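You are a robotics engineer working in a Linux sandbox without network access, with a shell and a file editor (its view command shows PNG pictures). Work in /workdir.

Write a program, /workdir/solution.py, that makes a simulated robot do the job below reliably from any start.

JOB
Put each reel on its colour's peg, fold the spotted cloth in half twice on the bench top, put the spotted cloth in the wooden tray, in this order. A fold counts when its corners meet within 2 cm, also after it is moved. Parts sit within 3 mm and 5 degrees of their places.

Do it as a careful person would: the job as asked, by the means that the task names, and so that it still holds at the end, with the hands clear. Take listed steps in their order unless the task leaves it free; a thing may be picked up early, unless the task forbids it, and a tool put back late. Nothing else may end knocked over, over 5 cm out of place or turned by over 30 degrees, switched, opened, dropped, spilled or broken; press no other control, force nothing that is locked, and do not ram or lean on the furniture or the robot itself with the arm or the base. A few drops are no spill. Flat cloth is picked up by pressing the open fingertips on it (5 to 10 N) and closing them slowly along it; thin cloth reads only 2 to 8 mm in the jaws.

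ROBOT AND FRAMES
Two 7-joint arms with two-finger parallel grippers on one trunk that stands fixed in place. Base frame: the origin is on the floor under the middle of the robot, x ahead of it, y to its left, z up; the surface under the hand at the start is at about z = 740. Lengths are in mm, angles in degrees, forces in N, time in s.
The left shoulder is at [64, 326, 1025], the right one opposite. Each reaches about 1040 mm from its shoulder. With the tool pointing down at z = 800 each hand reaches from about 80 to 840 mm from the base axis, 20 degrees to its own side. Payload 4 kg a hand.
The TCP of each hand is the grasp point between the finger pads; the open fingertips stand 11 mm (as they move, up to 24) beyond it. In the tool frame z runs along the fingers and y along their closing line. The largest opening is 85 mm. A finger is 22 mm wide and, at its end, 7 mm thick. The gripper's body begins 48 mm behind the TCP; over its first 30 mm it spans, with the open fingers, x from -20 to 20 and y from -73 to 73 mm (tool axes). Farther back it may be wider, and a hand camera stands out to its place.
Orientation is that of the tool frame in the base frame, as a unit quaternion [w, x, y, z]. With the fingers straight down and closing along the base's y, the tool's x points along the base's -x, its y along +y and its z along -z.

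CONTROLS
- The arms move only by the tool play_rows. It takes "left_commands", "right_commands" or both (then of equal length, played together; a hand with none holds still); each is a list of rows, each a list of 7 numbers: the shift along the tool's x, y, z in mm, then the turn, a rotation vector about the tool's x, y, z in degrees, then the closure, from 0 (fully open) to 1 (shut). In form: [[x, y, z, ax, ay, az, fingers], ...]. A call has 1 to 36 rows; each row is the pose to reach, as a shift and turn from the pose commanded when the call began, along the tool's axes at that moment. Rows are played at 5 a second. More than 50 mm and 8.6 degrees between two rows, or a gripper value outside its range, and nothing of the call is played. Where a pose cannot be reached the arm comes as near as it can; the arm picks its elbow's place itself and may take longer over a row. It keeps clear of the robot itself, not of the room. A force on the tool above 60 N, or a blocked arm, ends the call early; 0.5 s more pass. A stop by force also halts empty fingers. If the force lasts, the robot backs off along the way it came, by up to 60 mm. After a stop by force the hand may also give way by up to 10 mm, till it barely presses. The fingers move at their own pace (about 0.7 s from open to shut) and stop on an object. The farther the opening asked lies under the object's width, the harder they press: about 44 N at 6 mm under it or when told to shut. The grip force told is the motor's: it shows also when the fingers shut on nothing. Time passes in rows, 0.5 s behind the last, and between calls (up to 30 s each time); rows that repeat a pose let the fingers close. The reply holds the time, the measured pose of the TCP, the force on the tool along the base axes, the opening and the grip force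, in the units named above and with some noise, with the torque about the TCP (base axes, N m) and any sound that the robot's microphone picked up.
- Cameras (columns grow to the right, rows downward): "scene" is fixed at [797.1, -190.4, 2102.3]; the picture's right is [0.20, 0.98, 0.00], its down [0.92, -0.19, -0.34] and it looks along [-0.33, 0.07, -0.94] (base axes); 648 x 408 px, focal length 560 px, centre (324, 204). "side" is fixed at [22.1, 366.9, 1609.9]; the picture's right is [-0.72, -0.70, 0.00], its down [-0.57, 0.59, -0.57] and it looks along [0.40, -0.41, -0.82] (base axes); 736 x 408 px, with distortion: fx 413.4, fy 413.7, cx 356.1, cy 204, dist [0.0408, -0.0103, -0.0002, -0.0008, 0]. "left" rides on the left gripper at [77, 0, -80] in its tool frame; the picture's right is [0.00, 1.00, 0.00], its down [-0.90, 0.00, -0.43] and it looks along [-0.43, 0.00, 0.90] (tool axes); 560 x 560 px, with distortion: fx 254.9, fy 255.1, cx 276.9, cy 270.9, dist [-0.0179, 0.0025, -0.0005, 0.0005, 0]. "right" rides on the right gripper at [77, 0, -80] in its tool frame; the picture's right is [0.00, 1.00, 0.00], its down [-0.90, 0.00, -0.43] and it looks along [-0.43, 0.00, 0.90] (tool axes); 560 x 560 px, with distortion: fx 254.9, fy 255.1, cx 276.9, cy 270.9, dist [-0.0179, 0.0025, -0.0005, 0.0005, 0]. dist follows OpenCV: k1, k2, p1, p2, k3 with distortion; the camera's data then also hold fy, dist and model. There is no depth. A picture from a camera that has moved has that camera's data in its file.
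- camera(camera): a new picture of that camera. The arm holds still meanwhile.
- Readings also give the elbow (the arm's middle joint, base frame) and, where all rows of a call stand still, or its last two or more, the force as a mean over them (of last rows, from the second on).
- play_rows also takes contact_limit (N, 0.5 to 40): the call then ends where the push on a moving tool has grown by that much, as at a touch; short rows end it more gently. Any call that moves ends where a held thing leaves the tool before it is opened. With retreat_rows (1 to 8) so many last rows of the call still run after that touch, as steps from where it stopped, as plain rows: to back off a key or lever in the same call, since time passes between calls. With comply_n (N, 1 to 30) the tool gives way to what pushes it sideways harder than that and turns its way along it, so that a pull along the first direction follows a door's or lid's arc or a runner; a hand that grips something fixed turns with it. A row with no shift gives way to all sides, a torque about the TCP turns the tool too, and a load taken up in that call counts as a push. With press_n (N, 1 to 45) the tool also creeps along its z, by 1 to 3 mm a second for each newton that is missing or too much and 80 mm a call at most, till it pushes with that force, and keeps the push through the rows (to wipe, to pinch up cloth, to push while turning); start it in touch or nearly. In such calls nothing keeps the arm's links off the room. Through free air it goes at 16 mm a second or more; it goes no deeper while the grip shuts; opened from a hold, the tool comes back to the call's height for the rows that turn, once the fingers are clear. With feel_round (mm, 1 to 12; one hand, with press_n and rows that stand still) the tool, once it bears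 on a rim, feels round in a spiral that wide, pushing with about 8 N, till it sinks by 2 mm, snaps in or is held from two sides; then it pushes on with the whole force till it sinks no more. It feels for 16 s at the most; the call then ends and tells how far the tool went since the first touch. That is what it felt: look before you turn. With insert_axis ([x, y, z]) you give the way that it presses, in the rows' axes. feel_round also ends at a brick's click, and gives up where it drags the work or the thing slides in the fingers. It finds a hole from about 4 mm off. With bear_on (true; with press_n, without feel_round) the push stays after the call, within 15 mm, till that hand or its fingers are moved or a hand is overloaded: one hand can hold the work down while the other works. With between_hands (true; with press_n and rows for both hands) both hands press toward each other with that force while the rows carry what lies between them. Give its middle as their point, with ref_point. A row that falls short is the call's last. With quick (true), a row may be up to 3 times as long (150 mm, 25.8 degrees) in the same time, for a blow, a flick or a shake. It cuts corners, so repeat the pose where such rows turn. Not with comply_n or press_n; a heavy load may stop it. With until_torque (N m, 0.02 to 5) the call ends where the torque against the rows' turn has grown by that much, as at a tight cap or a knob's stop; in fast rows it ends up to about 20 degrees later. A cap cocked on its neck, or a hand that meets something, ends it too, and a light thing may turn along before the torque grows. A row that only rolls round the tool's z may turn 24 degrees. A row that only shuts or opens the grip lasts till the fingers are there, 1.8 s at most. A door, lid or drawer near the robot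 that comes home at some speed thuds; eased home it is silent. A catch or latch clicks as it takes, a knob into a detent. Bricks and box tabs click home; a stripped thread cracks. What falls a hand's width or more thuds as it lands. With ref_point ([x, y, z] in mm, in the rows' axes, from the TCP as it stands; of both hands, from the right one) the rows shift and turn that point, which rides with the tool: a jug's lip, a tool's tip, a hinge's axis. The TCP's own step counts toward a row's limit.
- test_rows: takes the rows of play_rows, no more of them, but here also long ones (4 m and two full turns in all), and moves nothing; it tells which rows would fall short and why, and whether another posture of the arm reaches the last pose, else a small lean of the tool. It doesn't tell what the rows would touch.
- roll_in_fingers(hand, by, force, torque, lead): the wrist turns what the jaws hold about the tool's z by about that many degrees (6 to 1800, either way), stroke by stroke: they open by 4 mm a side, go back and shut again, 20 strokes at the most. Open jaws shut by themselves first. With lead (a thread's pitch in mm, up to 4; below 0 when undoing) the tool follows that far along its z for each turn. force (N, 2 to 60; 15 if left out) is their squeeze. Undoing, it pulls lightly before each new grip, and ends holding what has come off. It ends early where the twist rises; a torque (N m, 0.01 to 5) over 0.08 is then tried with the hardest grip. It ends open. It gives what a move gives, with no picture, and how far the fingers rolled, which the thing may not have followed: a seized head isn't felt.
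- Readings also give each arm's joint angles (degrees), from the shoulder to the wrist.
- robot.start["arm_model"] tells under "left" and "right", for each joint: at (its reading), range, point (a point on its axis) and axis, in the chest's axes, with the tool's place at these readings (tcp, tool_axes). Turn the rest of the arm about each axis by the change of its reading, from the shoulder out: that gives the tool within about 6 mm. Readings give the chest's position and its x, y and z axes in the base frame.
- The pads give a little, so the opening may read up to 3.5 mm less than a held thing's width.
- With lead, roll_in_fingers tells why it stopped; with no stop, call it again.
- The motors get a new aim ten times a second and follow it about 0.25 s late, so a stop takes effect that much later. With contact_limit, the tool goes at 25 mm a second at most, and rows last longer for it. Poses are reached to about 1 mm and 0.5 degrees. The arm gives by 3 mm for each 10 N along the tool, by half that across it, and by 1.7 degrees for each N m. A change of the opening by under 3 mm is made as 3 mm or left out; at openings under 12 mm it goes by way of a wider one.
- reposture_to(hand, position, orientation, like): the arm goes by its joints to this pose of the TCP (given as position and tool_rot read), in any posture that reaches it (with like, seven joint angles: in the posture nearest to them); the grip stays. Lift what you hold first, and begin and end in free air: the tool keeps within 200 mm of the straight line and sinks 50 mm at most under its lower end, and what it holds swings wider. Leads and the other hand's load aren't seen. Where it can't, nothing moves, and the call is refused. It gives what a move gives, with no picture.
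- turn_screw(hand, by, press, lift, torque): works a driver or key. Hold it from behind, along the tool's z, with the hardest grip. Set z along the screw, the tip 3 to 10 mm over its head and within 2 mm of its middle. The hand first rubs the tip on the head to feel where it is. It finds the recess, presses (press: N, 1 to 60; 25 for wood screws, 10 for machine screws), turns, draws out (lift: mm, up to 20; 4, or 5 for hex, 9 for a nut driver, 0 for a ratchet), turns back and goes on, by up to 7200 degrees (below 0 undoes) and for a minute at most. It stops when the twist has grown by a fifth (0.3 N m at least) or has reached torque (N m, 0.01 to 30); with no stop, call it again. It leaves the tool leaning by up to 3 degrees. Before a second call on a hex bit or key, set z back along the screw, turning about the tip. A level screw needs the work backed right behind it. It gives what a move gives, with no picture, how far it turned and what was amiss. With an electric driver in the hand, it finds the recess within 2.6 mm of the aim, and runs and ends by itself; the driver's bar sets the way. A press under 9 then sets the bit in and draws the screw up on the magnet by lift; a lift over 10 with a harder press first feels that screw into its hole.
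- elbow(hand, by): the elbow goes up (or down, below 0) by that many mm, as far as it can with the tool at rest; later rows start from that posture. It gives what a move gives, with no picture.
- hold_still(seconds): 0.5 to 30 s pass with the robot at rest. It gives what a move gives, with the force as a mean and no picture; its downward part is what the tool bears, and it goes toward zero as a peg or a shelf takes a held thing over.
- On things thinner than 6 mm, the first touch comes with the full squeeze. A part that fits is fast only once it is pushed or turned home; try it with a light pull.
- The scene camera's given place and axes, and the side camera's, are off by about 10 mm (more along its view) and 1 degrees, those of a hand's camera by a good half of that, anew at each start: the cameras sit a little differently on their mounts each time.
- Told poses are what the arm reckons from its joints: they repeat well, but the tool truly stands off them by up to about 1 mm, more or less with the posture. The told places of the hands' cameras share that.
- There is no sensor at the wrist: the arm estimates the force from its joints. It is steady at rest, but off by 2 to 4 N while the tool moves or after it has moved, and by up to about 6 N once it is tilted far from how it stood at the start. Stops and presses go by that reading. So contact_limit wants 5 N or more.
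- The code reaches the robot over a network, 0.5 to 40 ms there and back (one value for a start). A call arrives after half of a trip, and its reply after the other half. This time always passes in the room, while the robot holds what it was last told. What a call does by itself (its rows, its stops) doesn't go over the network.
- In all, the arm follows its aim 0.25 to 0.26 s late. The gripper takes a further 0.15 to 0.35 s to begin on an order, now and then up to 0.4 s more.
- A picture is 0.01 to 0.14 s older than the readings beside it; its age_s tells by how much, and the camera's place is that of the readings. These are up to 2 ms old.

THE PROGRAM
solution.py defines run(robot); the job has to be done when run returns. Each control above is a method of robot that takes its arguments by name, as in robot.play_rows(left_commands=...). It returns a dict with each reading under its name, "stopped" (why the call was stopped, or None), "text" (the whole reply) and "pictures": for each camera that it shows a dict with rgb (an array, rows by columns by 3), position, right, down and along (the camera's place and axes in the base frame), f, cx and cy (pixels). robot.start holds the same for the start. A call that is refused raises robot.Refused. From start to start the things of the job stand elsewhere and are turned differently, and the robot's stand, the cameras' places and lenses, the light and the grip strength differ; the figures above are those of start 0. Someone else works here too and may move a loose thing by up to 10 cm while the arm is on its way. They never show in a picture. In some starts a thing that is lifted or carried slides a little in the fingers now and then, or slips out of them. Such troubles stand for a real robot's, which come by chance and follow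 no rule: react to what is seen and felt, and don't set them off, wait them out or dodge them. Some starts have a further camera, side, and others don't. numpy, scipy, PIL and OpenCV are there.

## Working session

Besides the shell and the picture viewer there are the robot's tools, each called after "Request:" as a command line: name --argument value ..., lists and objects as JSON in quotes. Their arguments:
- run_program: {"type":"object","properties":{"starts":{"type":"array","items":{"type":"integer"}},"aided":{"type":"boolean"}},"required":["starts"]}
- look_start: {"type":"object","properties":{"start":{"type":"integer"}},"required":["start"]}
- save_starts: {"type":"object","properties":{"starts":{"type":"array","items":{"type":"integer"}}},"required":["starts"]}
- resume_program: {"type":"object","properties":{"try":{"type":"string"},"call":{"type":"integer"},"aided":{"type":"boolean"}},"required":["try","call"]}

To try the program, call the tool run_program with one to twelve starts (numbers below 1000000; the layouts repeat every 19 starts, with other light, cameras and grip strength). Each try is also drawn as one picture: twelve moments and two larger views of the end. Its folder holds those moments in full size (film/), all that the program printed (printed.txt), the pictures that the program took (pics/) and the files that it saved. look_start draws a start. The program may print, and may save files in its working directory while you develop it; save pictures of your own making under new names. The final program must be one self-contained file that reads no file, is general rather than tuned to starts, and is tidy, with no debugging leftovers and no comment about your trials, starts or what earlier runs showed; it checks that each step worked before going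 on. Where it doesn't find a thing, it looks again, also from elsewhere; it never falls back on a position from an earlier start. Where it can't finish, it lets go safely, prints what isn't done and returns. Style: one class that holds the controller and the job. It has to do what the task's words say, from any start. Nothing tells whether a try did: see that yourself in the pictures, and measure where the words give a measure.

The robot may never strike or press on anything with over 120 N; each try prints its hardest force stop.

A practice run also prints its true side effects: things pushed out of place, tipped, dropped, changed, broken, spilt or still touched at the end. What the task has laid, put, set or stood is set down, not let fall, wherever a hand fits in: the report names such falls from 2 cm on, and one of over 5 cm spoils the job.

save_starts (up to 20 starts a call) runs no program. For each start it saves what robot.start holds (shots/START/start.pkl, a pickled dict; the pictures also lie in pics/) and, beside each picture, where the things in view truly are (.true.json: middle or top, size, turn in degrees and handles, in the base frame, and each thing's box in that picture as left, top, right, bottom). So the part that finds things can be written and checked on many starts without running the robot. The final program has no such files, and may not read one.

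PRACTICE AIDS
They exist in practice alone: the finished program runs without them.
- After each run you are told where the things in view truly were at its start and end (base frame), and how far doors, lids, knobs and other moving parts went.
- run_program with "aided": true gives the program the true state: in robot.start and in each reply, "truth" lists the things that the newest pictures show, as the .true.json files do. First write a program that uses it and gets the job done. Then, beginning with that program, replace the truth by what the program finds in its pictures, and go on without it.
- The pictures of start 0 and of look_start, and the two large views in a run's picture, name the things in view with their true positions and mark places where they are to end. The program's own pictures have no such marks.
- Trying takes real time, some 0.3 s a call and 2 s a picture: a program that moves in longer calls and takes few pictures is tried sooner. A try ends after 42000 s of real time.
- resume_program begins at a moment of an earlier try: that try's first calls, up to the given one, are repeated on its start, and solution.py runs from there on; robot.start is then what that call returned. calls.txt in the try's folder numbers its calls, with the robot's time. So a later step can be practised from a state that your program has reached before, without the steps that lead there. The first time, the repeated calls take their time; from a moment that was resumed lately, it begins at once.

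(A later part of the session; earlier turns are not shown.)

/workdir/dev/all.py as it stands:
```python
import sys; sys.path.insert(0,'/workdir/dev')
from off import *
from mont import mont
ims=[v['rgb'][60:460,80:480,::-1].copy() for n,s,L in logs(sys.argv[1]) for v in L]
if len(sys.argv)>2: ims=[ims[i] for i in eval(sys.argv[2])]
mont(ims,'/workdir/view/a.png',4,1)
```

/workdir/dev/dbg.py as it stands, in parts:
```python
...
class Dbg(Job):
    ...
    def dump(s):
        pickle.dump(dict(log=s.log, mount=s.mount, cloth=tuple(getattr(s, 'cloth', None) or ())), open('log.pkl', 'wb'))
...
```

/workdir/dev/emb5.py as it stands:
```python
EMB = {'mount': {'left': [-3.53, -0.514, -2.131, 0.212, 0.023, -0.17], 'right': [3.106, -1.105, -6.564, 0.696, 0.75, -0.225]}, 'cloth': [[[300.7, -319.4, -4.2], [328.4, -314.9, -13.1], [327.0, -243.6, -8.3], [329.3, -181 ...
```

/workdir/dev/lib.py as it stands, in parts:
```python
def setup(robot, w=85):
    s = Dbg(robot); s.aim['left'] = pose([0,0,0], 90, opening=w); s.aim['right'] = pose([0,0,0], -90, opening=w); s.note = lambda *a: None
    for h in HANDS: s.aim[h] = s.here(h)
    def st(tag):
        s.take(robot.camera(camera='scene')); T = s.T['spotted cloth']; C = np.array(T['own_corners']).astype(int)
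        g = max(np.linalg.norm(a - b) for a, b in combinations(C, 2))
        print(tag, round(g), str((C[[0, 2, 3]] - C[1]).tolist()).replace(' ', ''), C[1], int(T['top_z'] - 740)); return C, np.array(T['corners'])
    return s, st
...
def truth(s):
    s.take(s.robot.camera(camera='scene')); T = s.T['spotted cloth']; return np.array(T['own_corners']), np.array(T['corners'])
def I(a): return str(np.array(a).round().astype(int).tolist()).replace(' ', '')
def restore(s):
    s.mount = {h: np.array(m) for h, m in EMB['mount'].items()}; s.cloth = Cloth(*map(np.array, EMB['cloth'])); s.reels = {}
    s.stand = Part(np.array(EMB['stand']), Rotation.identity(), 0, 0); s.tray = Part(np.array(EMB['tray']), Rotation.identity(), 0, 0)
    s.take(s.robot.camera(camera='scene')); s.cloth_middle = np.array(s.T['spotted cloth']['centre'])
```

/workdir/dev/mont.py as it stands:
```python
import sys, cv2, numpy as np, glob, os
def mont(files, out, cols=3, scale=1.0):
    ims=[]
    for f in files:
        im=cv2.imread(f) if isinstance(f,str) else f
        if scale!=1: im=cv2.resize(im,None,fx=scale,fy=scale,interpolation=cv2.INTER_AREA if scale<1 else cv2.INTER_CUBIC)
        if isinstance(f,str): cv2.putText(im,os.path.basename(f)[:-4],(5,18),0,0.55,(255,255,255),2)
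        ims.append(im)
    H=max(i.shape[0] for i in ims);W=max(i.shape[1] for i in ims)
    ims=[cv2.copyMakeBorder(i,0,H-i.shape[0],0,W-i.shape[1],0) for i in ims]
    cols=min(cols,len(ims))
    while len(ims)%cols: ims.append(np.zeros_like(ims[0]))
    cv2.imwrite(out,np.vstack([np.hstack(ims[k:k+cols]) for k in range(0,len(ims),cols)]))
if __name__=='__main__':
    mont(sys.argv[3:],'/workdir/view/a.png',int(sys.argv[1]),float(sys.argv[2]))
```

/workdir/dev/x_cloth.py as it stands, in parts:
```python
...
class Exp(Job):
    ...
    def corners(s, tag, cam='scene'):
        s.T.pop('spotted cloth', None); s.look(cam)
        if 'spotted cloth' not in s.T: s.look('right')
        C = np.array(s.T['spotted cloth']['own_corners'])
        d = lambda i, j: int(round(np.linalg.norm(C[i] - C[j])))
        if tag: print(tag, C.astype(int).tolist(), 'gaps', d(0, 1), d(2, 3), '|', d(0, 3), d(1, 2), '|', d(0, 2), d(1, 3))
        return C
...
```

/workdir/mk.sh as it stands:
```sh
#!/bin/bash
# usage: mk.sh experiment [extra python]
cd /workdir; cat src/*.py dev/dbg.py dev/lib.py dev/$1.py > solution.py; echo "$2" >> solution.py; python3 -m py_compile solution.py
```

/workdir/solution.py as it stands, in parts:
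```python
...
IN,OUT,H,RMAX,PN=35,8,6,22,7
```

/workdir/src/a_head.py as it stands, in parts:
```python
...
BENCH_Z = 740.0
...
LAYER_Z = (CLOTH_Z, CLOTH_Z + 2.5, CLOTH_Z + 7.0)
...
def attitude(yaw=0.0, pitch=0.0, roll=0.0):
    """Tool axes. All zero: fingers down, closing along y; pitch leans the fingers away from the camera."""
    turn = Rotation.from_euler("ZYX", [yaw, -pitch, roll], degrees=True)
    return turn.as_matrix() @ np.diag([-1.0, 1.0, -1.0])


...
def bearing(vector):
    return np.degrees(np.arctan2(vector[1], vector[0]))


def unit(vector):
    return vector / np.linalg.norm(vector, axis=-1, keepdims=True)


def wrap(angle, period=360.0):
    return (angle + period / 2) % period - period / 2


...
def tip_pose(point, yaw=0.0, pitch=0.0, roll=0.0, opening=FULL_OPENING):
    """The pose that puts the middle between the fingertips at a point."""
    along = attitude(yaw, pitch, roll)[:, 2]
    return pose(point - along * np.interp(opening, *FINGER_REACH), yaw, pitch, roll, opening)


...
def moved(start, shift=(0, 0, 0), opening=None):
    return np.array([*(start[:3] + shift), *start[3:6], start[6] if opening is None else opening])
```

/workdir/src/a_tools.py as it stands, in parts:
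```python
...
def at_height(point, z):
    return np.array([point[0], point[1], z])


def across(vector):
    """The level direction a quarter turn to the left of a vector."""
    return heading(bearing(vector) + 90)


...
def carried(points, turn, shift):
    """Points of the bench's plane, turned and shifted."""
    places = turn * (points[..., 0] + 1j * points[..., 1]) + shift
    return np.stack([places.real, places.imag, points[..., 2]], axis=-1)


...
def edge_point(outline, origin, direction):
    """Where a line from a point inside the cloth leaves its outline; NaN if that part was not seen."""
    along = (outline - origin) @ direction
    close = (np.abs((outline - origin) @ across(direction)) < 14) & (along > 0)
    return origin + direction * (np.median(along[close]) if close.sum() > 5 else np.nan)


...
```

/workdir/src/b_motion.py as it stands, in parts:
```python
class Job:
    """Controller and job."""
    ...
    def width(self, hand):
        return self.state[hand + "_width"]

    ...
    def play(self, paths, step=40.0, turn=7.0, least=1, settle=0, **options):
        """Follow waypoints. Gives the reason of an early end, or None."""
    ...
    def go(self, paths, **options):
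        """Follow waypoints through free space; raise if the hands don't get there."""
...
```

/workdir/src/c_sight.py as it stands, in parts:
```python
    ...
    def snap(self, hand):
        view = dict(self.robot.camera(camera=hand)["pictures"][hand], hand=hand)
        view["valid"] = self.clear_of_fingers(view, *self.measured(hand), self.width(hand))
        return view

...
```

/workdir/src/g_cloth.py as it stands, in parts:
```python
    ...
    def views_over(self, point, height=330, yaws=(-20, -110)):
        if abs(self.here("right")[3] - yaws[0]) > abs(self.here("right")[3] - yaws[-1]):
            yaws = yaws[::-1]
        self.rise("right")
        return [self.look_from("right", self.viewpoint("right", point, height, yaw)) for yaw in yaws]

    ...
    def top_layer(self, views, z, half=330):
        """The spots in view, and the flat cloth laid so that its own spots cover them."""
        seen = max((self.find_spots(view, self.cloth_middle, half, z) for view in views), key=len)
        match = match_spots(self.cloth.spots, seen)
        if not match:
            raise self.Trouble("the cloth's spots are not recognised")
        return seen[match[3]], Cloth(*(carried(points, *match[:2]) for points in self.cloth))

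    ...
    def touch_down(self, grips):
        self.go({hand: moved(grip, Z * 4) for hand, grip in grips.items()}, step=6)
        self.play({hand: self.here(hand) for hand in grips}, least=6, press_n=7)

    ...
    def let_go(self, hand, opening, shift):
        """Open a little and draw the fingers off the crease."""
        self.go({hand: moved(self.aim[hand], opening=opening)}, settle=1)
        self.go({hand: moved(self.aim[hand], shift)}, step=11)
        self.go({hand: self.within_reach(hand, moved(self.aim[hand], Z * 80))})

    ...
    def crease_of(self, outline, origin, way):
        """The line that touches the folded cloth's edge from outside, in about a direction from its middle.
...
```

View /workdir/view/a.png

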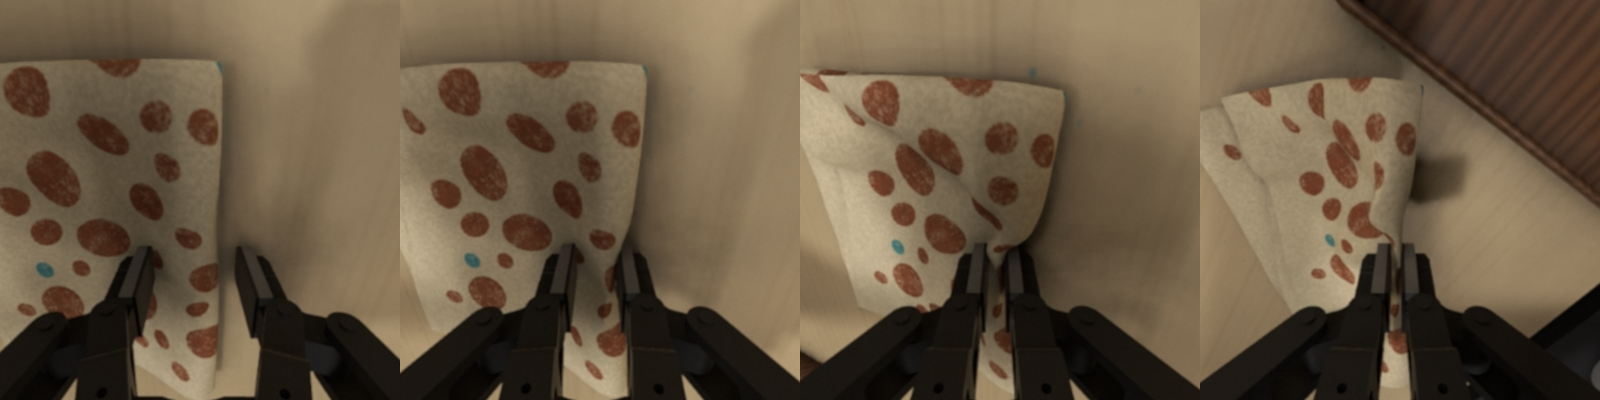

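```bash
cd /workdir; for d in $(ls -d runs/0[2-6]* | awk -F_ '!s[$1]++'); do echo "${d:5:3} $(tr '\n' '|' < $d/printed.txt | tr -s ' ' | cut -c1-170)"; done
```

```text
020 jump right [ 0.7 27.6 -44.6 120.9 28.8 42.5 26.1] [1.0, 27.6, -44.2, 120.7, 28.5, 42.6, 26.4] None|shut right t 139.9 p [ 339.8 -139.5 767. ] err [-0.2 0.5 0. ] [ 0.1 -0.
021 jump right [-13.2 24.4 -46.4 126.5 28. 39.7 82.1] [-13.7, 24.5, -46.8, 126.4, 28.0, 39.7, 82.2] None|shut right t 138.6 p [ 342. -210.3 767.3] err [1. 0.7 0. ] [ 0.3 -0.2
022 jump right [-14.9 31. -47.1 117.1 32. 45.4 128.6] [-15.9, 31.5, -48.6, 117.1, 33.3, 45.9, 127.4] None|shut right t 140.6 p [ 400.1 -211.5 767.7] err [0.1 0.5 0. ] [ 0.1 -
023 (True, 'every row is in reach') (False, 'left hand would fall short: row 2, 3, 4 (row 2: joint 4 at its end (1 is at the shoulder); short by 41.0 mm and 0.0 degrees; no c
024 
025 VARIANT {'P': 8, 'skew': 0.5, 'tilt': 35, 'inside': 4, 'W': 40, 'F': 7}|flat [[370, 112, 741], [327, -248, 741], [624, -292, 741], [667, 68, 742]] gaps 363 363 | 300 300 
026 cal 0.33 [-0. 3.5 11.6 -0.4 -0. 0. ] corners [[-4.8, 1.1], [-0.5, -0.5], [0.7, 2.1], [-3.5, 3.7]] 43.5|stand [-0.3 0.3 1.2] [ 0.6 1.3 -0.2] 0.77 ['yellow', 'blue', 'green
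027 cal 0.34 [ 0.6 1.9 11.6 -0.1 0.2 -0.5] corners [[-2.3, 0.1], [-2.8, -0.2], [-1.6, 1.0], [-1.2, 1.3]] 46.6|stand [-0.9 0. -0.8] [0.1 0. 1.2] 0.81 [] red [-1.1 0.3 -0.5] 0/
028 survey [ 0.1 -0. 0.4] 0.81 0 |bla [1.1 1.1] hand [0.5 0.1 1.5] 0 seat [-0.7 0. ] try 0 0.7|gre [-1.7 1.6] hand [0.8 0.1 1.2] 0 seat [-0.7 0. ] try 0 0.3|yel [-1.6 1.3] ha
029 survey [ 1.3 0.8 -90.4] 0.62 0 |gre [ 0.2 -0.1] Trying again: no room for the hand.|survey [ 1.3 0.7 -90.7] 0.62 0 |bla [ 0. -0.8] Trying again: no room for the hand.|sur
030 
031 lean [ 1.3 0.8 -90.3] [384.4 125.1 767.1] 0.62 [[384.0, 134.0, 769.0], [385.0, 150.0, 747.0]] [332.0, 105.0, 754.0]|lean [ 1.3 0.7 -90. ] [384.5 125.1 767.2] 0.61 [[384.0
032 start [384.5 149.7 784.4 271.5 34.1 -0.2 22. ] 22.0 [-0.9, -0.1, 1.5] [0.4, -0.22, 0.1] None ([384.0, 134.0, 769.0], 90)|shut [384.6 149.8 784.5 271.5 34.1 -0.2 0. ] 6.8 
033 shut [384.6 149.8 784.4 271.5 34.1 -0.2 0. ] 6.8 [-0.7, 0.2, 1.6] None ([384.0, 134.0, 769.0], 90)|[384.6 94.1 788.5 271.4 -54. 0. 0. ]|up [383.2 150. 819.5 271.6 34. -0.
034 lean [ 1. 1.2 -90.3] [384.7 125.6 767.1] 0.61 [[384.0, 134.0, 769.0], [385.0, 150.0, 747.0]] [332.0, 105.0, 754.0]|lean [ 1.3 0.8 -90.1] [384.5 125.3 766.8] 0.61 [[384.0,
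035 tray [-4.9 -0.5] -0.2 0.62 ends [142.2 160.2] l [ 0.9 -0.3] 24 r [0.2 1. ] 46 2.0/2.4 2.0/2.4 2.0/2.4 2.0/2.4 |F 1 gaps [10, 8] top-bottom [[-7, 7], [-7, 0]] est err [[-2
036 VARIANT {}|l [ 0.3 -0.9] 20 r [-1. 0.8] 44 2.4/2.4 2.4/2.4 2.4/2.4 2.4/2.4 |F 1 [9, 7] t-b [[-6,6],[-6,0]] err [[-3,3],[-1,1],[0,-2],[-2,4]]|l [0.8 0.6] 46 r [ 0.8 -0.4] 
037 {'FIRST_BIAS': 5} 2.0/2.4 2.4/2.4 |F 1 [10, 8] t-b [[-7,7],[-7,1]] prot [4.4 8.1] 2.4/8.0 2.4/3.2 |F 2 [19, 4, 25, 22, 27, 19] t-b [[-9,17],[-3,-1]] f-n [[24,-5],[18,13]]
038 start 127.8 [(40.5, 0.3, 764.1, 4.1), (40.0, 0.7, 765.6, 7.5)] None|shut 135.6 [(8.4, 3.9, 765.4, 9.2), (8.8, 3.2, 767.7, 5.7)] None|clock: 135.6|left_position: [412.7, -
039 {'SECOND_TWIST': 1.5} 2.0/2.4 2.4/2.4 |F 1 [10, 7] t-b [[-7,7],[-6,0]] prot [2.3 5.9] 2.4/3.2 |F 2 [22, 9, 42, 28, 47, 21] t-b [[-9,20],[-5,4]] f-n [[27,-31],[23,-15]] 
040 start t-b [[-3, 9, 2], [-7, 0, 3]] f-n [265, 4, 0] [3.3, 3.7]|60 t-b [[-2, 9, 2], [-7, -1, 3]] f-n [211, -2, 0] [3.3, 3.7]|hang t-b [[-16, 15, 7], [8, 1, 11]] f-n [7, -5,
041 4 1.1 35 6 | 2.0/2.4 |F 1 [10, 7] t-b [[-7,7],[-6,3]] e [-2.2 2.2] prot [4.3 6.9] 2.8/5.2 2.8/5.6 |F 2 (36, 24) t-b [[4,5],[-32,11]] f-n [[-35,-2],[1,-8]] 
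042 start [[-1, 5], [0, -7], [-30, 3]] [459 -22] 22.0|15 [0.2, 0.6, -1.1] [[1, 6], [-1, -7], [-22, 11]] [508 -50] 23.0|12 [0.1, -1.1, 0.8] [[2, 5], [-2, -8], [-20, 13]] [577 
043 start [[-1, 5], [0, -7], [-30, 3]] [459 -22] 22.0|pushed [[0, 6], [2, -7], [-29, 4]] [ 457 -134] 22.0|None|None|
044 start [[-1, 5], [0, -7], [-30, 3]] [459 -22] 22.0|11 1.7 [[-1, 5], [0, -7], [-30, 3]] [459 -22] 22.0|10 0.4 [[-1, 5], [0, -7], [-30, 3]] [459 -22] 22.0|9 1.1 [[-1, 5], [0
045 start [[-1, 5], [0, -7], [-30, 3]] [459 -22] 22.0|5.3 2.5 [[0, 6], [1, -7], [-29, 5]] [467 -24] 22.0|4.6 1.4 [[0, 5], [0, -8], [-30, 5]] [474 -25] 22.0|3.9 2.9 [[0, 6], [
046 start [[-12, 19], [1, -3], [-7, -2]] [462 -25] 30.0|side [[-11, 18], [1, -4], [-6, -3]] [ 463 -128] 30.0|pressed [2.3, 0.5, 3.8] [[-11, 18], [1, -4], [-7, -3]] [ 463 -128
047 start [[-6, 6, 3], [0, 0, 1], [301, 2, 1], [294, 2, 4]] 85.1 85.1|pinched [[8, -2, 3], [12, -10, 1], [288, -3, 0], [278, -2, 1]] 1.9 2.2|up [[9, 1, 3], [14, -9, 1], [258,
048 {'left': array([ 411.6, -169.3, 740. ]), 'right': array([ 418.2, -336.9, 740. ])}|pinched 268 [[-3,9,2],[265,4,0],[258,4,3]] [ 281 -170 741] 27|hang 37 [[-12,15,7],[2,-5,
049 low 212 [[-2,9,2],[210,-3,0],[203,-3,3]] [ 310 -163 741] 80|hang 38 [[-2,15,6],[1,-5,0],[32,-1,14]] [ 406 -167 762] 175|hang2 37 [[4,15,6],[1,-4,0],[35,-1,13]] [290 -23 7
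050 start 32 [[-1,5,-2],[0,-7,1],[-30,3,5]] [459 -22 743] 22|far finger lower by -1.4397321569330235|pressed 32 [[-1,5,-2],[0,-7,1],[-30,3,5]] [459 -22 743] 22|closed 40 [[-1
051 (45, 36, 17, 17, 25) 3.0 up [[-1,-4,43],[-14,-3,46]] after [[7,-3,6],[2,-9,13]] [-5,-6,7] [16,8,0]|(45, 50, 23, 23, 25) 3.7 up [[-9,1,34],[-3,-10,38]] after [[-1,-2,9],[-
052 [ 547.1 -186.1 740. ] [ 548. -324.1 740. ]|pinched [[275,-162,3],[282,-168,1],[572,-186,1],[567,-186,3]] 0.0 3.0|hang [[523,-182,29],[502,-193,1],[527,-210,168],[513,-117
053 [ 547.1 -186.1 740. ] [ 548. -324.1 740. ]|pinched [[276,-164,3],[284,-170,1],[566,-181,4],[559,-189,13]] 1.1 2.2|hang [[543,-143,33],[514,-180,1],[551,-180,176],[515,-10
054 (44, 10, 3, 30, -4, 12) (3.7, 3.7) up [[-32,-5,29],[-31,-4,44]] after [[-47,-5,0],[-3,-4,0]] [44,1,0] [21,1,0]|(56, 10, 3, 30, -4, 12) (3.7, 3.7) up [[12,5,0],[6,0,2]] af
055 left [[273,-154,3],[278,-162,1],[567,-173,6],[550,-170,10]] 1.5 0.0|[ 547.1 -186.1 740. ] [ 556.9 -308.1 740. ]|right [[273,-167,3],[279,-174,1],[567,-173,5],[551,-170,11
056 pinched 1.9 3.3 271 [[-9,5,1],[262,-3,0],[255,-3,3]] [ 287 -164 741] 29|hang 1.9 29 [[-15,11,-2],[4,-2,-1],[8,1,13]] [ 419 -169 761] 174|laid 19 [[-5,12,-2],[2,-5,1],[-5,
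057 {TI:14} F1 [[-6,7],[-6,0]] w 2.0 2.8 hang G29 [[-10,13],[2,-1],[10,-8]] h175 |F2 G25 [[-10,15],[2,-2],[1,-7]] h20 w 3.2 mid G22 [[-11,15],[1,-2],[-6,-6]] h50 |TR G21 [[-1
058 8.1 [ 0. 0.5 -0.8]|pinched 1.9 1.9 268 [[-7,5,2],[261,1,0],[253,-1,3]] [ 286 -157 741] 28|hang 1.9 72 [[-10,-8,-5],[56,17,7],[49,3,18]] [ 394 -180 755] 168|laid 48 [[4,-4
059 pinched 1.5 3.3 270 [[-7,7,2],[263,8,0],[255,7,2]] [ 282 -175 741] 26|hang 203 [[-6,3,-2],[8,-4,184],[35,-8,197]] [604 -36 748] 252|drag 169 [[-3,10,-2],[-162,-7,49],[-14
060 start 16 [[-3,11,-2],[0,3,1],[2,-3,3]] [534 -35 743] 31|None -1.97661071209302|None -2.8766107120929973|pressed 15 [[-3,10,-3],[0,3,2],[0,-2,5]] [532 -34 744] 27|None [8.
061 [350,-25,740] [[327,-190,741],[335,-190,743],[635,-190,742],[628,-186,741]]|Traceback (most recent call last):| File "<frozen runpy>", line 203, in _run_module_as_main| F
062 [[259,-163,743],[265,-169,741],[566,-167,741],[559,-167,744]]|[539,-181,740] [547,-322,740]|True|w 3.0 4.8 [[262,-158,743],[268,-164,741],[557,-176,741],[520,-170,746]]|[
063 [350,-25,740] [[327,-190,741],[335,-190,743],[635,-190,742],[628,-186,741]]|10 -10 70 [[-32,-146,1],[-24,-146,3],[276,-166,2],[268,-162,1]]|17 -35 110 [[-37,-139,1],[-29,
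065 w [(0.7, 30.7), (2.2, 30.9)]|w [(0.7, 31.1), (2.2, 31.1)]|[510,-25,740] [[493,-193,741],[504,-195,743],[803,-191,742],[792,-183,741]]|20 -15 70 [[-20,-161,1],[-9,-164,4],
066 [510,-25,740] [[493,-193,741],[504,-195,743],[803,-191,742],[792,-183,741]]|[[-11,-102,50],[-2,-165,56],[215,-117,2],[201,-116,1]]|w 2.2 [[-26,-8,-29],[-11,1,-3]]|
067 [510,-25,740] [[493,-193,741],[504,-195,743],[803,-191,742],[792,-183,741]]|[[-23,-143,1],[-10,-146,6],[288,-168,2],[277,-160,1]]|[518,-119,752]|Traceback (most recent ca
068 w [2.2, 2.2]|w [2.2, 2.2]|[560,-25,740] [[544,-192,741],[550,-191,743],[849,-176,741],[842,-162,741]]|[[-21,-141,1],[-14,-137,3],[285,-153,1],[279,-139,1]]|[570,-118,752]
069 w [2.2, 2.2]|w [2.2, 2.2]|lay [[393,-192,741],[399,-189,743],[699,-191,743],[693,-185,741]]|[560,-25,740] [[530,-188,741],[536,-185,743],[836,-192,743],[830,-185,741]]|[[bash: runs/030_start10/printed.txt: No such file or directory
```

```bash
cd /workdir; cat > dev/x_y.py <<'EOF'
def gap(s, turn=0):
    C = truth(s)[0]; g = max(np.linalg.norm(a - b) for a, b in combinations(C, 2))
    return f"G{g:.0f}{I(carried(C[[0, 2, 3]] - C[1], np.exp(-1j * np.radians(turn)), 0)[:, :2])}"
def find_nose(s, yaws):
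    z = LAYER_Z[2]
    views = s.views_over(s.cloth_middle, 240, yaws)
    spots, top = s.top_layer(views, z, 200)
    outline = np.concatenate([s.outline(view, spots, z) for view in views])
    nose, ahead = s.crease_of(outline, at_height(spots.mean(0), z), unit(top.corners[2] - top.corners[1]))
    sides = [edge_point(outline, nose - 40 * ahead, way * across(ahead)) for way in (1, -1)]
    nose = at_height(nose + across(ahead) * ((np.mean(sides, axis=0) - nose) @ across(ahead)), BENCH_Z)
    print(I(nose[:2]), round(bearing(ahead)), gap(s, bearing(ahead)), end=' ')
    return nose, ahead
def run(robot):
    s, st = setup(robot); restore(s)
    s.tray = s.tray._replace(turn=Rotation.from_euler('z', wrap(EMB['yaw'] + 90, 180), degrees=True))
    inward = s.tray.turn.apply(-Y)
    try:
        if SLIDE:
            nose, ahead = find_nose(s, (-20, -110))
            start = tip_pose(nose - 75 * ahead + 5 * Z, bearing(ahead) - 90, opening=76)
            s.cloth_middle = at_height(s.tray.place, BENCH_Z) - (112 + 55 + 75) * inward
            s.go({'right': [moved(start, Z * 90), moved(start, Z * 22)]}, settle=1)
            s.touch_down({'right': start})
            end = s.here('right'); end[:2] = s.cloth_middle[:2]; end[3] = bearing(inward) - 90
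            print(s.play({'right': end}, step=10, turn=4, press_n=7), end=' ')
            s.go({'right': moved(s.here('right'), Z * 40)}, step=15)
        nose, ahead = find_nose(s, (-180, -90))
        yaw = bearing(ahead) - 90
        def at(inner, o):
            roll = -np.degrees(np.arcsin(min(H / (o + 7), np.sin(np.radians(RMAX)))))
            return tip_pose(inner + attitude(yaw, 0, roll)[:, 1] * o / 2, yaw, 0, roll, o)
        o = IN + OUT
        grip = at(nose - IN * ahead + Z * H, o)
        s.go({'right': [moved(grip, Z * 90), moved(grip, Z * 22)]}, settle=1)
        s.touch_down({'right': grip}); s.snap('right')
        inner = nose - IN * ahead + Z * H + s.here('right')[:3] - grip[:3]
        print('h', round(inner[2] - 740, 1), end=' ')
        s.play({'right': [at(inner, v) for v in np.linspace(o, 0, 6)[1:]]}, press_n=PN)
        for _ in range(3):
            s.go({'right': moved(s.here('right'), Z * 2, 0)}, settle=3)
            if s.state["right_grip_force"] > 9: break
        s.snap('right'); print('w', s.width('right'), gap(s, bearing(ahead)), end=' ')
        goal = at_height(s.tray.place, BENCH_Z) + (75 - IN + 8) * inward
        here = at_height(s.here('right'), BENCH_Z); L = np.linalg.norm(goal - here)
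        for part in WAY:
            s.go({"right": [tip_pose(here + (goal - here) * t + Z * h, bearing(inward) - 90, opening=0) for t, h in part]}, step=14); s.snap('right')
            print(gap(s, bearing(inward)), end=' ')
        s.let_go("right", 20, Z * 35 + 10 * inward)
        print('TR', gap(s, bearing(inward)), I(np.array(s.T['spotted cloth']['centre']) - s.tray.place))
        s.views_over(s.tray.place, 230, (-180,))
    except Job.Trouble as e: print('TROUBLE', e, [l[:200] for l in s.state['text'].split('\n') if 'reach' in l])
    finally: s.dump()
EOF
./mk.sh x_y "$(cat dev/emb5.py)
SLIDE,IN,OUT,H,RMAX,PN=1,16,8,5,14,7
WAY=[[(0.04,30),(0.12,60)],[(0.55,60)],[(0.75,45),(1,13)]]"
```

```text
(no output)
```

Request:
resume_program --try "073_start5" --call 87 --aided true

```text
start 5: the program ran to its end; ended at 198 s after 43 calls; force stops 0; side effects: none; picture: runs/075_start5/film.png
truly, at the start (base frame, mm): red waxed thread reel middle [266.0, 134.0, 769.0], turned -95.0 degrees; yellow waxed thread reel middle [543.0, 94.0, 760.0], turned 155.0 degrees; blue waxed thread reel middle [252.0, 218.0, 755.0], turned -180.0 degrees; green waxed thread reel middle [361.0, 220.0, 754.0], turned -11.0 degrees; black waxed thread reel middle [444.0, 145.0, 769.0], turned -90.0 degrees; spotted cloth middle [450.0, -199.0, 741.0], its own corners [[318.0, 7.0, 741.0], [276.0, -354.0, 741.0], [573.0, -397.0, 741.0], [615.0, -37.0, 742.0]], 100% lying open; bench top top [585.0, -255.0, 740.0], turned -90.0 degrees; sewing tray top [329.0, -539.0, 745.0], turned -91.0 degrees; reel stand middle [385.0, 60.0, 771.0], turned -90.0 degrees; reel board middle [385.0, 100.0, 747.0], turned -90.0 degrees; wooden tray middle [329.0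, -539.0, 752.0], turned -91.0 degrees
truly, at the end (base frame, mm): red waxed thread reel middle [266.0, 134.0, 769.0], turned -95.0 degrees; yellow waxed thread reel middle [543.0, 94.0, 760.0], turned 155.0 degrees; blue waxed thread reel middle [252.0, 218.0, 755.0], turned -180.0 degrees; green waxed thread reel middle [361.0, 220.0, 754.0], turned -11.0 degrees; black waxed thread reel middle [444.0, 145.0, 769.0], turned -90.0 degrees; spotted cloth middle [339.0, -540.0, 750.0], its own corners [[268.0, -445.0, 748.0], [271.0, -464.0, 753.0], [258.0, -457.0, 746.0], [264.0, -458.0, 748.0]], 28% lying open; bench top top [585.0, -255.0, 740.0], turned -90.0 degrees; sewing tray top [329.0, -539.0, 745.0], turned -91.0 degrees; wooden tray middle [329.0, -539.0, 752.0], turned -91.0 degrees; reel board middle [385.0, 100.0, 747.0], turned -90.0 degrees; reel stand middle [385.0, 60.0, 771.0], turned -90.0 degrees; teal t-shirt middle [579.0, -746.0, 772.0], its own corners (two of the hem, then the upper outer ends) [[492.0, -753.0, 742.0], [564.0, -741.0, 741.0], [624.0, -844.0, 741.0], [520.0, -670.0, 741.0]], the middle of its top edge [666.0, -769.0, 742.0], 21% lying open
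[604,-174] 1 G13[[-12,-5],[-4,-11],[-3,-5]] None [330,-371] -91 G13[[-11,-5],[-3,-11],[-2,-5]] h 4.9 w 4.4 G19[[-17,-7],[-8,-13],[-7,-7]] G18[[-17,-5],[-9,-12],[-7,-7]] G17[[-16,-5],[-5,-13],[-4,-8]] G19[[-18,-3],[-6,-13],[-6,-8]] TR G20[[-19,-3],[-7,-13],[-6,-7]] [10,-1,-2]
```

```bash
cd /workdir; python3 dev/all.py '075*' 'range(2,len(ims))'; grep -n camera runs/075*/calls.txt | tail -22 | cut -d: -f2 | cut -d' ' -f1 | tr '\n' ' '
```

```text
78 84 85 87 88 90 92 93 102 104 105 109 114 115 117 118 120 121 123 124 128 130 
```

View /workdir/view/a.png

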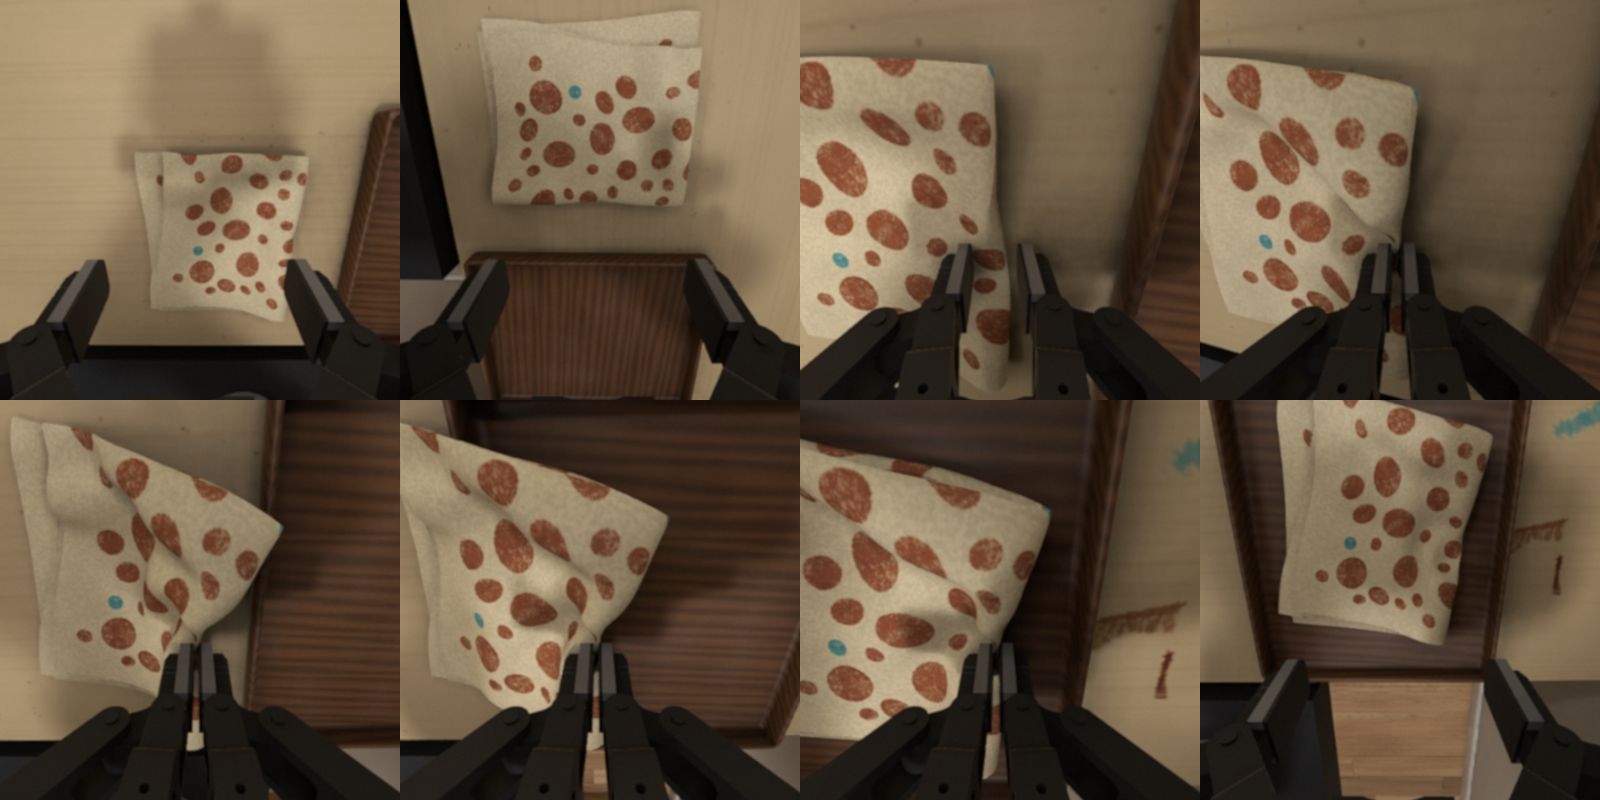

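```bash
cd /workdir; ./mk.sh x_y "$(cat dev/emb5.py)
SLIDE,IN,OUT,H,RMAX,PN=0,32,8,5,16,9
WAY=[[(0.04,30),(0.12,52)],[(0.55,52)],[(0.75,42),(1,13)]]"
```

```text
(no output)
```

Request:
resume_program --try "075_start5" --call 100 --aided true

```text
start 5: the program ran to its end; ended at 195 s after 29 calls; force stops 0; side effects: none; picture: runs/076_start5/film.png
truly, at the start (base frame, mm): red waxed thread reel middle [266.0, 134.0, 769.0], turned -95.0 degrees; yellow waxed thread reel middle [543.0, 94.0, 760.0], turned 155.0 degrees; blue waxed thread reel middle [252.0, 218.0, 755.0], turned -180.0 degrees; green waxed thread reel middle [361.0, 220.0, 754.0], turned -11.0 degrees; black waxed thread reel middle [444.0, 145.0, 769.0], turned -90.0 degrees; spotted cloth middle [450.0, -199.0, 741.0], its own corners [[318.0, 7.0, 741.0], [276.0, -354.0, 741.0], [573.0, -397.0, 741.0], [615.0, -37.0, 742.0]], 100% lying open; bench top top [585.0, -255.0, 740.0], turned -90.0 degrees; sewing tray top [329.0, -539.0, 745.0], turned -91.0 degrees; reel stand middle [385.0, 60.0, 771.0], turned -90.0 degrees; reel board middle [385.0, 100.0, 747.0], turned -90.0 degrees; wooden tray middle [329.0, -539.0, 752.0], turned -91.0 degrees
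truly, at the end (base frame, mm): red waxed thread reel middle [266.0, 134.0, 769.0], turned -95.0 degrees; yellow waxed thread reel middle [543.0, 94.0, 760.0], turned 155.0 degrees; blue waxed thread reel middle [252.0, 218.0, 755.0], turned -180.0 degrees; green waxed thread reel middle [361.0, 220.0, 754.0], turned -11.0 degrees; black waxed thread reel middle [444.0, 145.0, 769.0], turned -90.0 degrees; spotted cloth middle [331.0, -541.0, 749.0], its own corners [[249.0, -468.0, 750.0], [252.0, -482.0, 752.0], [243.0, -458.0, 746.0], [249.0, -462.0, 748.0]], 29% lying open; bench top top [585.0, -255.0, 740.0], turned -90.0 degrees; sewing tray top [329.0, -539.0, 745.0], turned -91.0 degrees; wooden tray middle [329.0, -539.0, 752.0], turned -91.0 degrees; reel board middle [385.0, 100.0, 747.0], turned -90.0 degrees; reel stand middle [385.0, 60.0, 771.0], turned -90.0 degrees; teal t-shirt middle [579.0, -746.0, 772.0], its own corners (two of the hem, then the upper outer ends) [[492.0, -753.0, 742.0], [564.0, -741.0, 741.0], [624.0, -844.0, 741.0], [520.0, -670.0, 741.0]], the middle of its top edge [666.0, -769.0, 742.0], 21% lying open
[329,-371] -91 G13[[-11,-5],[-3,-11],[-2,-5]] h 4.7 w 4.8 G16[[-14,-6],[-6,-11],[-5,-6]] G18[[-14,-5],[-13,-11],[-11,-5]] G20[[-12,-4],[-16,-9],[-13,-4]] G28[[-14,-4],[-25,-10],[-21,-4]] TR G26[[-14,-3],[-24,-9],[-20,-3]] [2,-2,-3]
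```

```bash
cd /workdir; ./mk.sh x_y "$(cat dev/emb5.py)
SLIDE,IN,OUT,H,RMAX,PN=0,11,10,4,10,5
WAY=[[(0.04,30),(0.12,52)],[(0.55,52)],[(0.75,42),(1,13)]]"
```

```text
(no output)
```

Request:
resume_program --try "075_start5" --call 100 --aided true

```text
start 5: the program ran to its end; ended at 195 s after 29 calls; force stops 0; side effects: none; picture: runs/077_start5/film.png
truly, at the start (base frame, mm): red waxed thread reel middle [266.0, 134.0, 769.0], turned -95.0 degrees; yellow waxed thread reel middle [543.0, 94.0, 760.0], turned 155.0 degrees; blue waxed thread reel middle [252.0, 218.0, 755.0], turned -180.0 degrees; green waxed thread reel middle [361.0, 220.0, 754.0], turned -11.0 degrees; black waxed thread reel middle [444.0, 145.0, 769.0], turned -90.0 degrees; spotted cloth middle [450.0, -199.0, 741.0], its own corners [[318.0, 7.0, 741.0], [276.0, -354.0, 741.0], [573.0, -397.0, 741.0], [615.0, -37.0, 742.0]], 100% lying open; bench top top [585.0, -255.0, 740.0], turned -90.0 degrees; sewing tray top [329.0, -539.0, 745.0], turned -91.0 degrees; reel stand middle [385.0, 60.0, 771.0], turned -90.0 degrees; reel board middle [385.0, 100.0, 747.0], turned -90.0 degrees; wooden tray middle [329.0, -539.0, 752.0], turned -91.0 degrees
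truly, at the end (base frame, mm): red waxed thread reel middle [266.0, 134.0, 769.0], turned -95.0 degrees; yellow waxed thread reel middle [543.0, 94.0, 760.0], turned 155.0 degrees; blue waxed thread reel middle [252.0, 218.0, 755.0], turned -180.0 degrees; green waxed thread reel middle [361.0, 220.0, 754.0], turned -11.0 degrees; black waxed thread reel middle [444.0, 145.0, 769.0], turned -90.0 degrees; spotted cloth middle [332.0, -296.0, 745.0], its own corners [[247.0, -216.0, 744.0], [252.0, -228.0, 747.0], [242.0, -225.0, 741.0], [248.0, -226.0, 743.0]], 29% lying open; bench top top [585.0, -255.0, 740.0], turned -90.0 degrees; sewing tray top [329.0, -539.0, 745.0], turned -91.0 degrees; wooden tray middle [329.0, -539.0, 752.0], turned -91.0 degrees; reel board middle [385.0, 100.0, 747.0], turned -90.0 degrees; reel stand middle [385.0, 60.0, 771.0], turned -90.0 degrees; teal t-shirt middle [579.0, -746.0, 772.0], its own corners (two of the hem, then the upper outer ends) [[492.0, -753.0, 742.0], [564.0, -741.0, 741.0], [624.0, -844.0, 741.0], [520.0, -670.0, 741.0]], the middle of its top edge [666.0, -769.0, 742.0], 21% lying open
[329,-371] -91 G13[[-11,-5],[-3,-11],[-2,-5]] h 4.1 w 0.0 G13[[-12,-5],[-3,-10],[-2,-5]] G13[[-12,-5],[-3,-10],[-2,-4]] G13[[-12,-5],[-3,-10],[-2,-4]] G13[[-12,-5],[-3,-10],[-2,-4]] TR G13[[-12,-5],[-3,-10],[-2,-4]] [3,243,-7]
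```

```bash
cd /workdir; python3 dev/all.py '07[67]*' '[3,4,6,7,11,12,14,15]'
```

```text
(no output)
```

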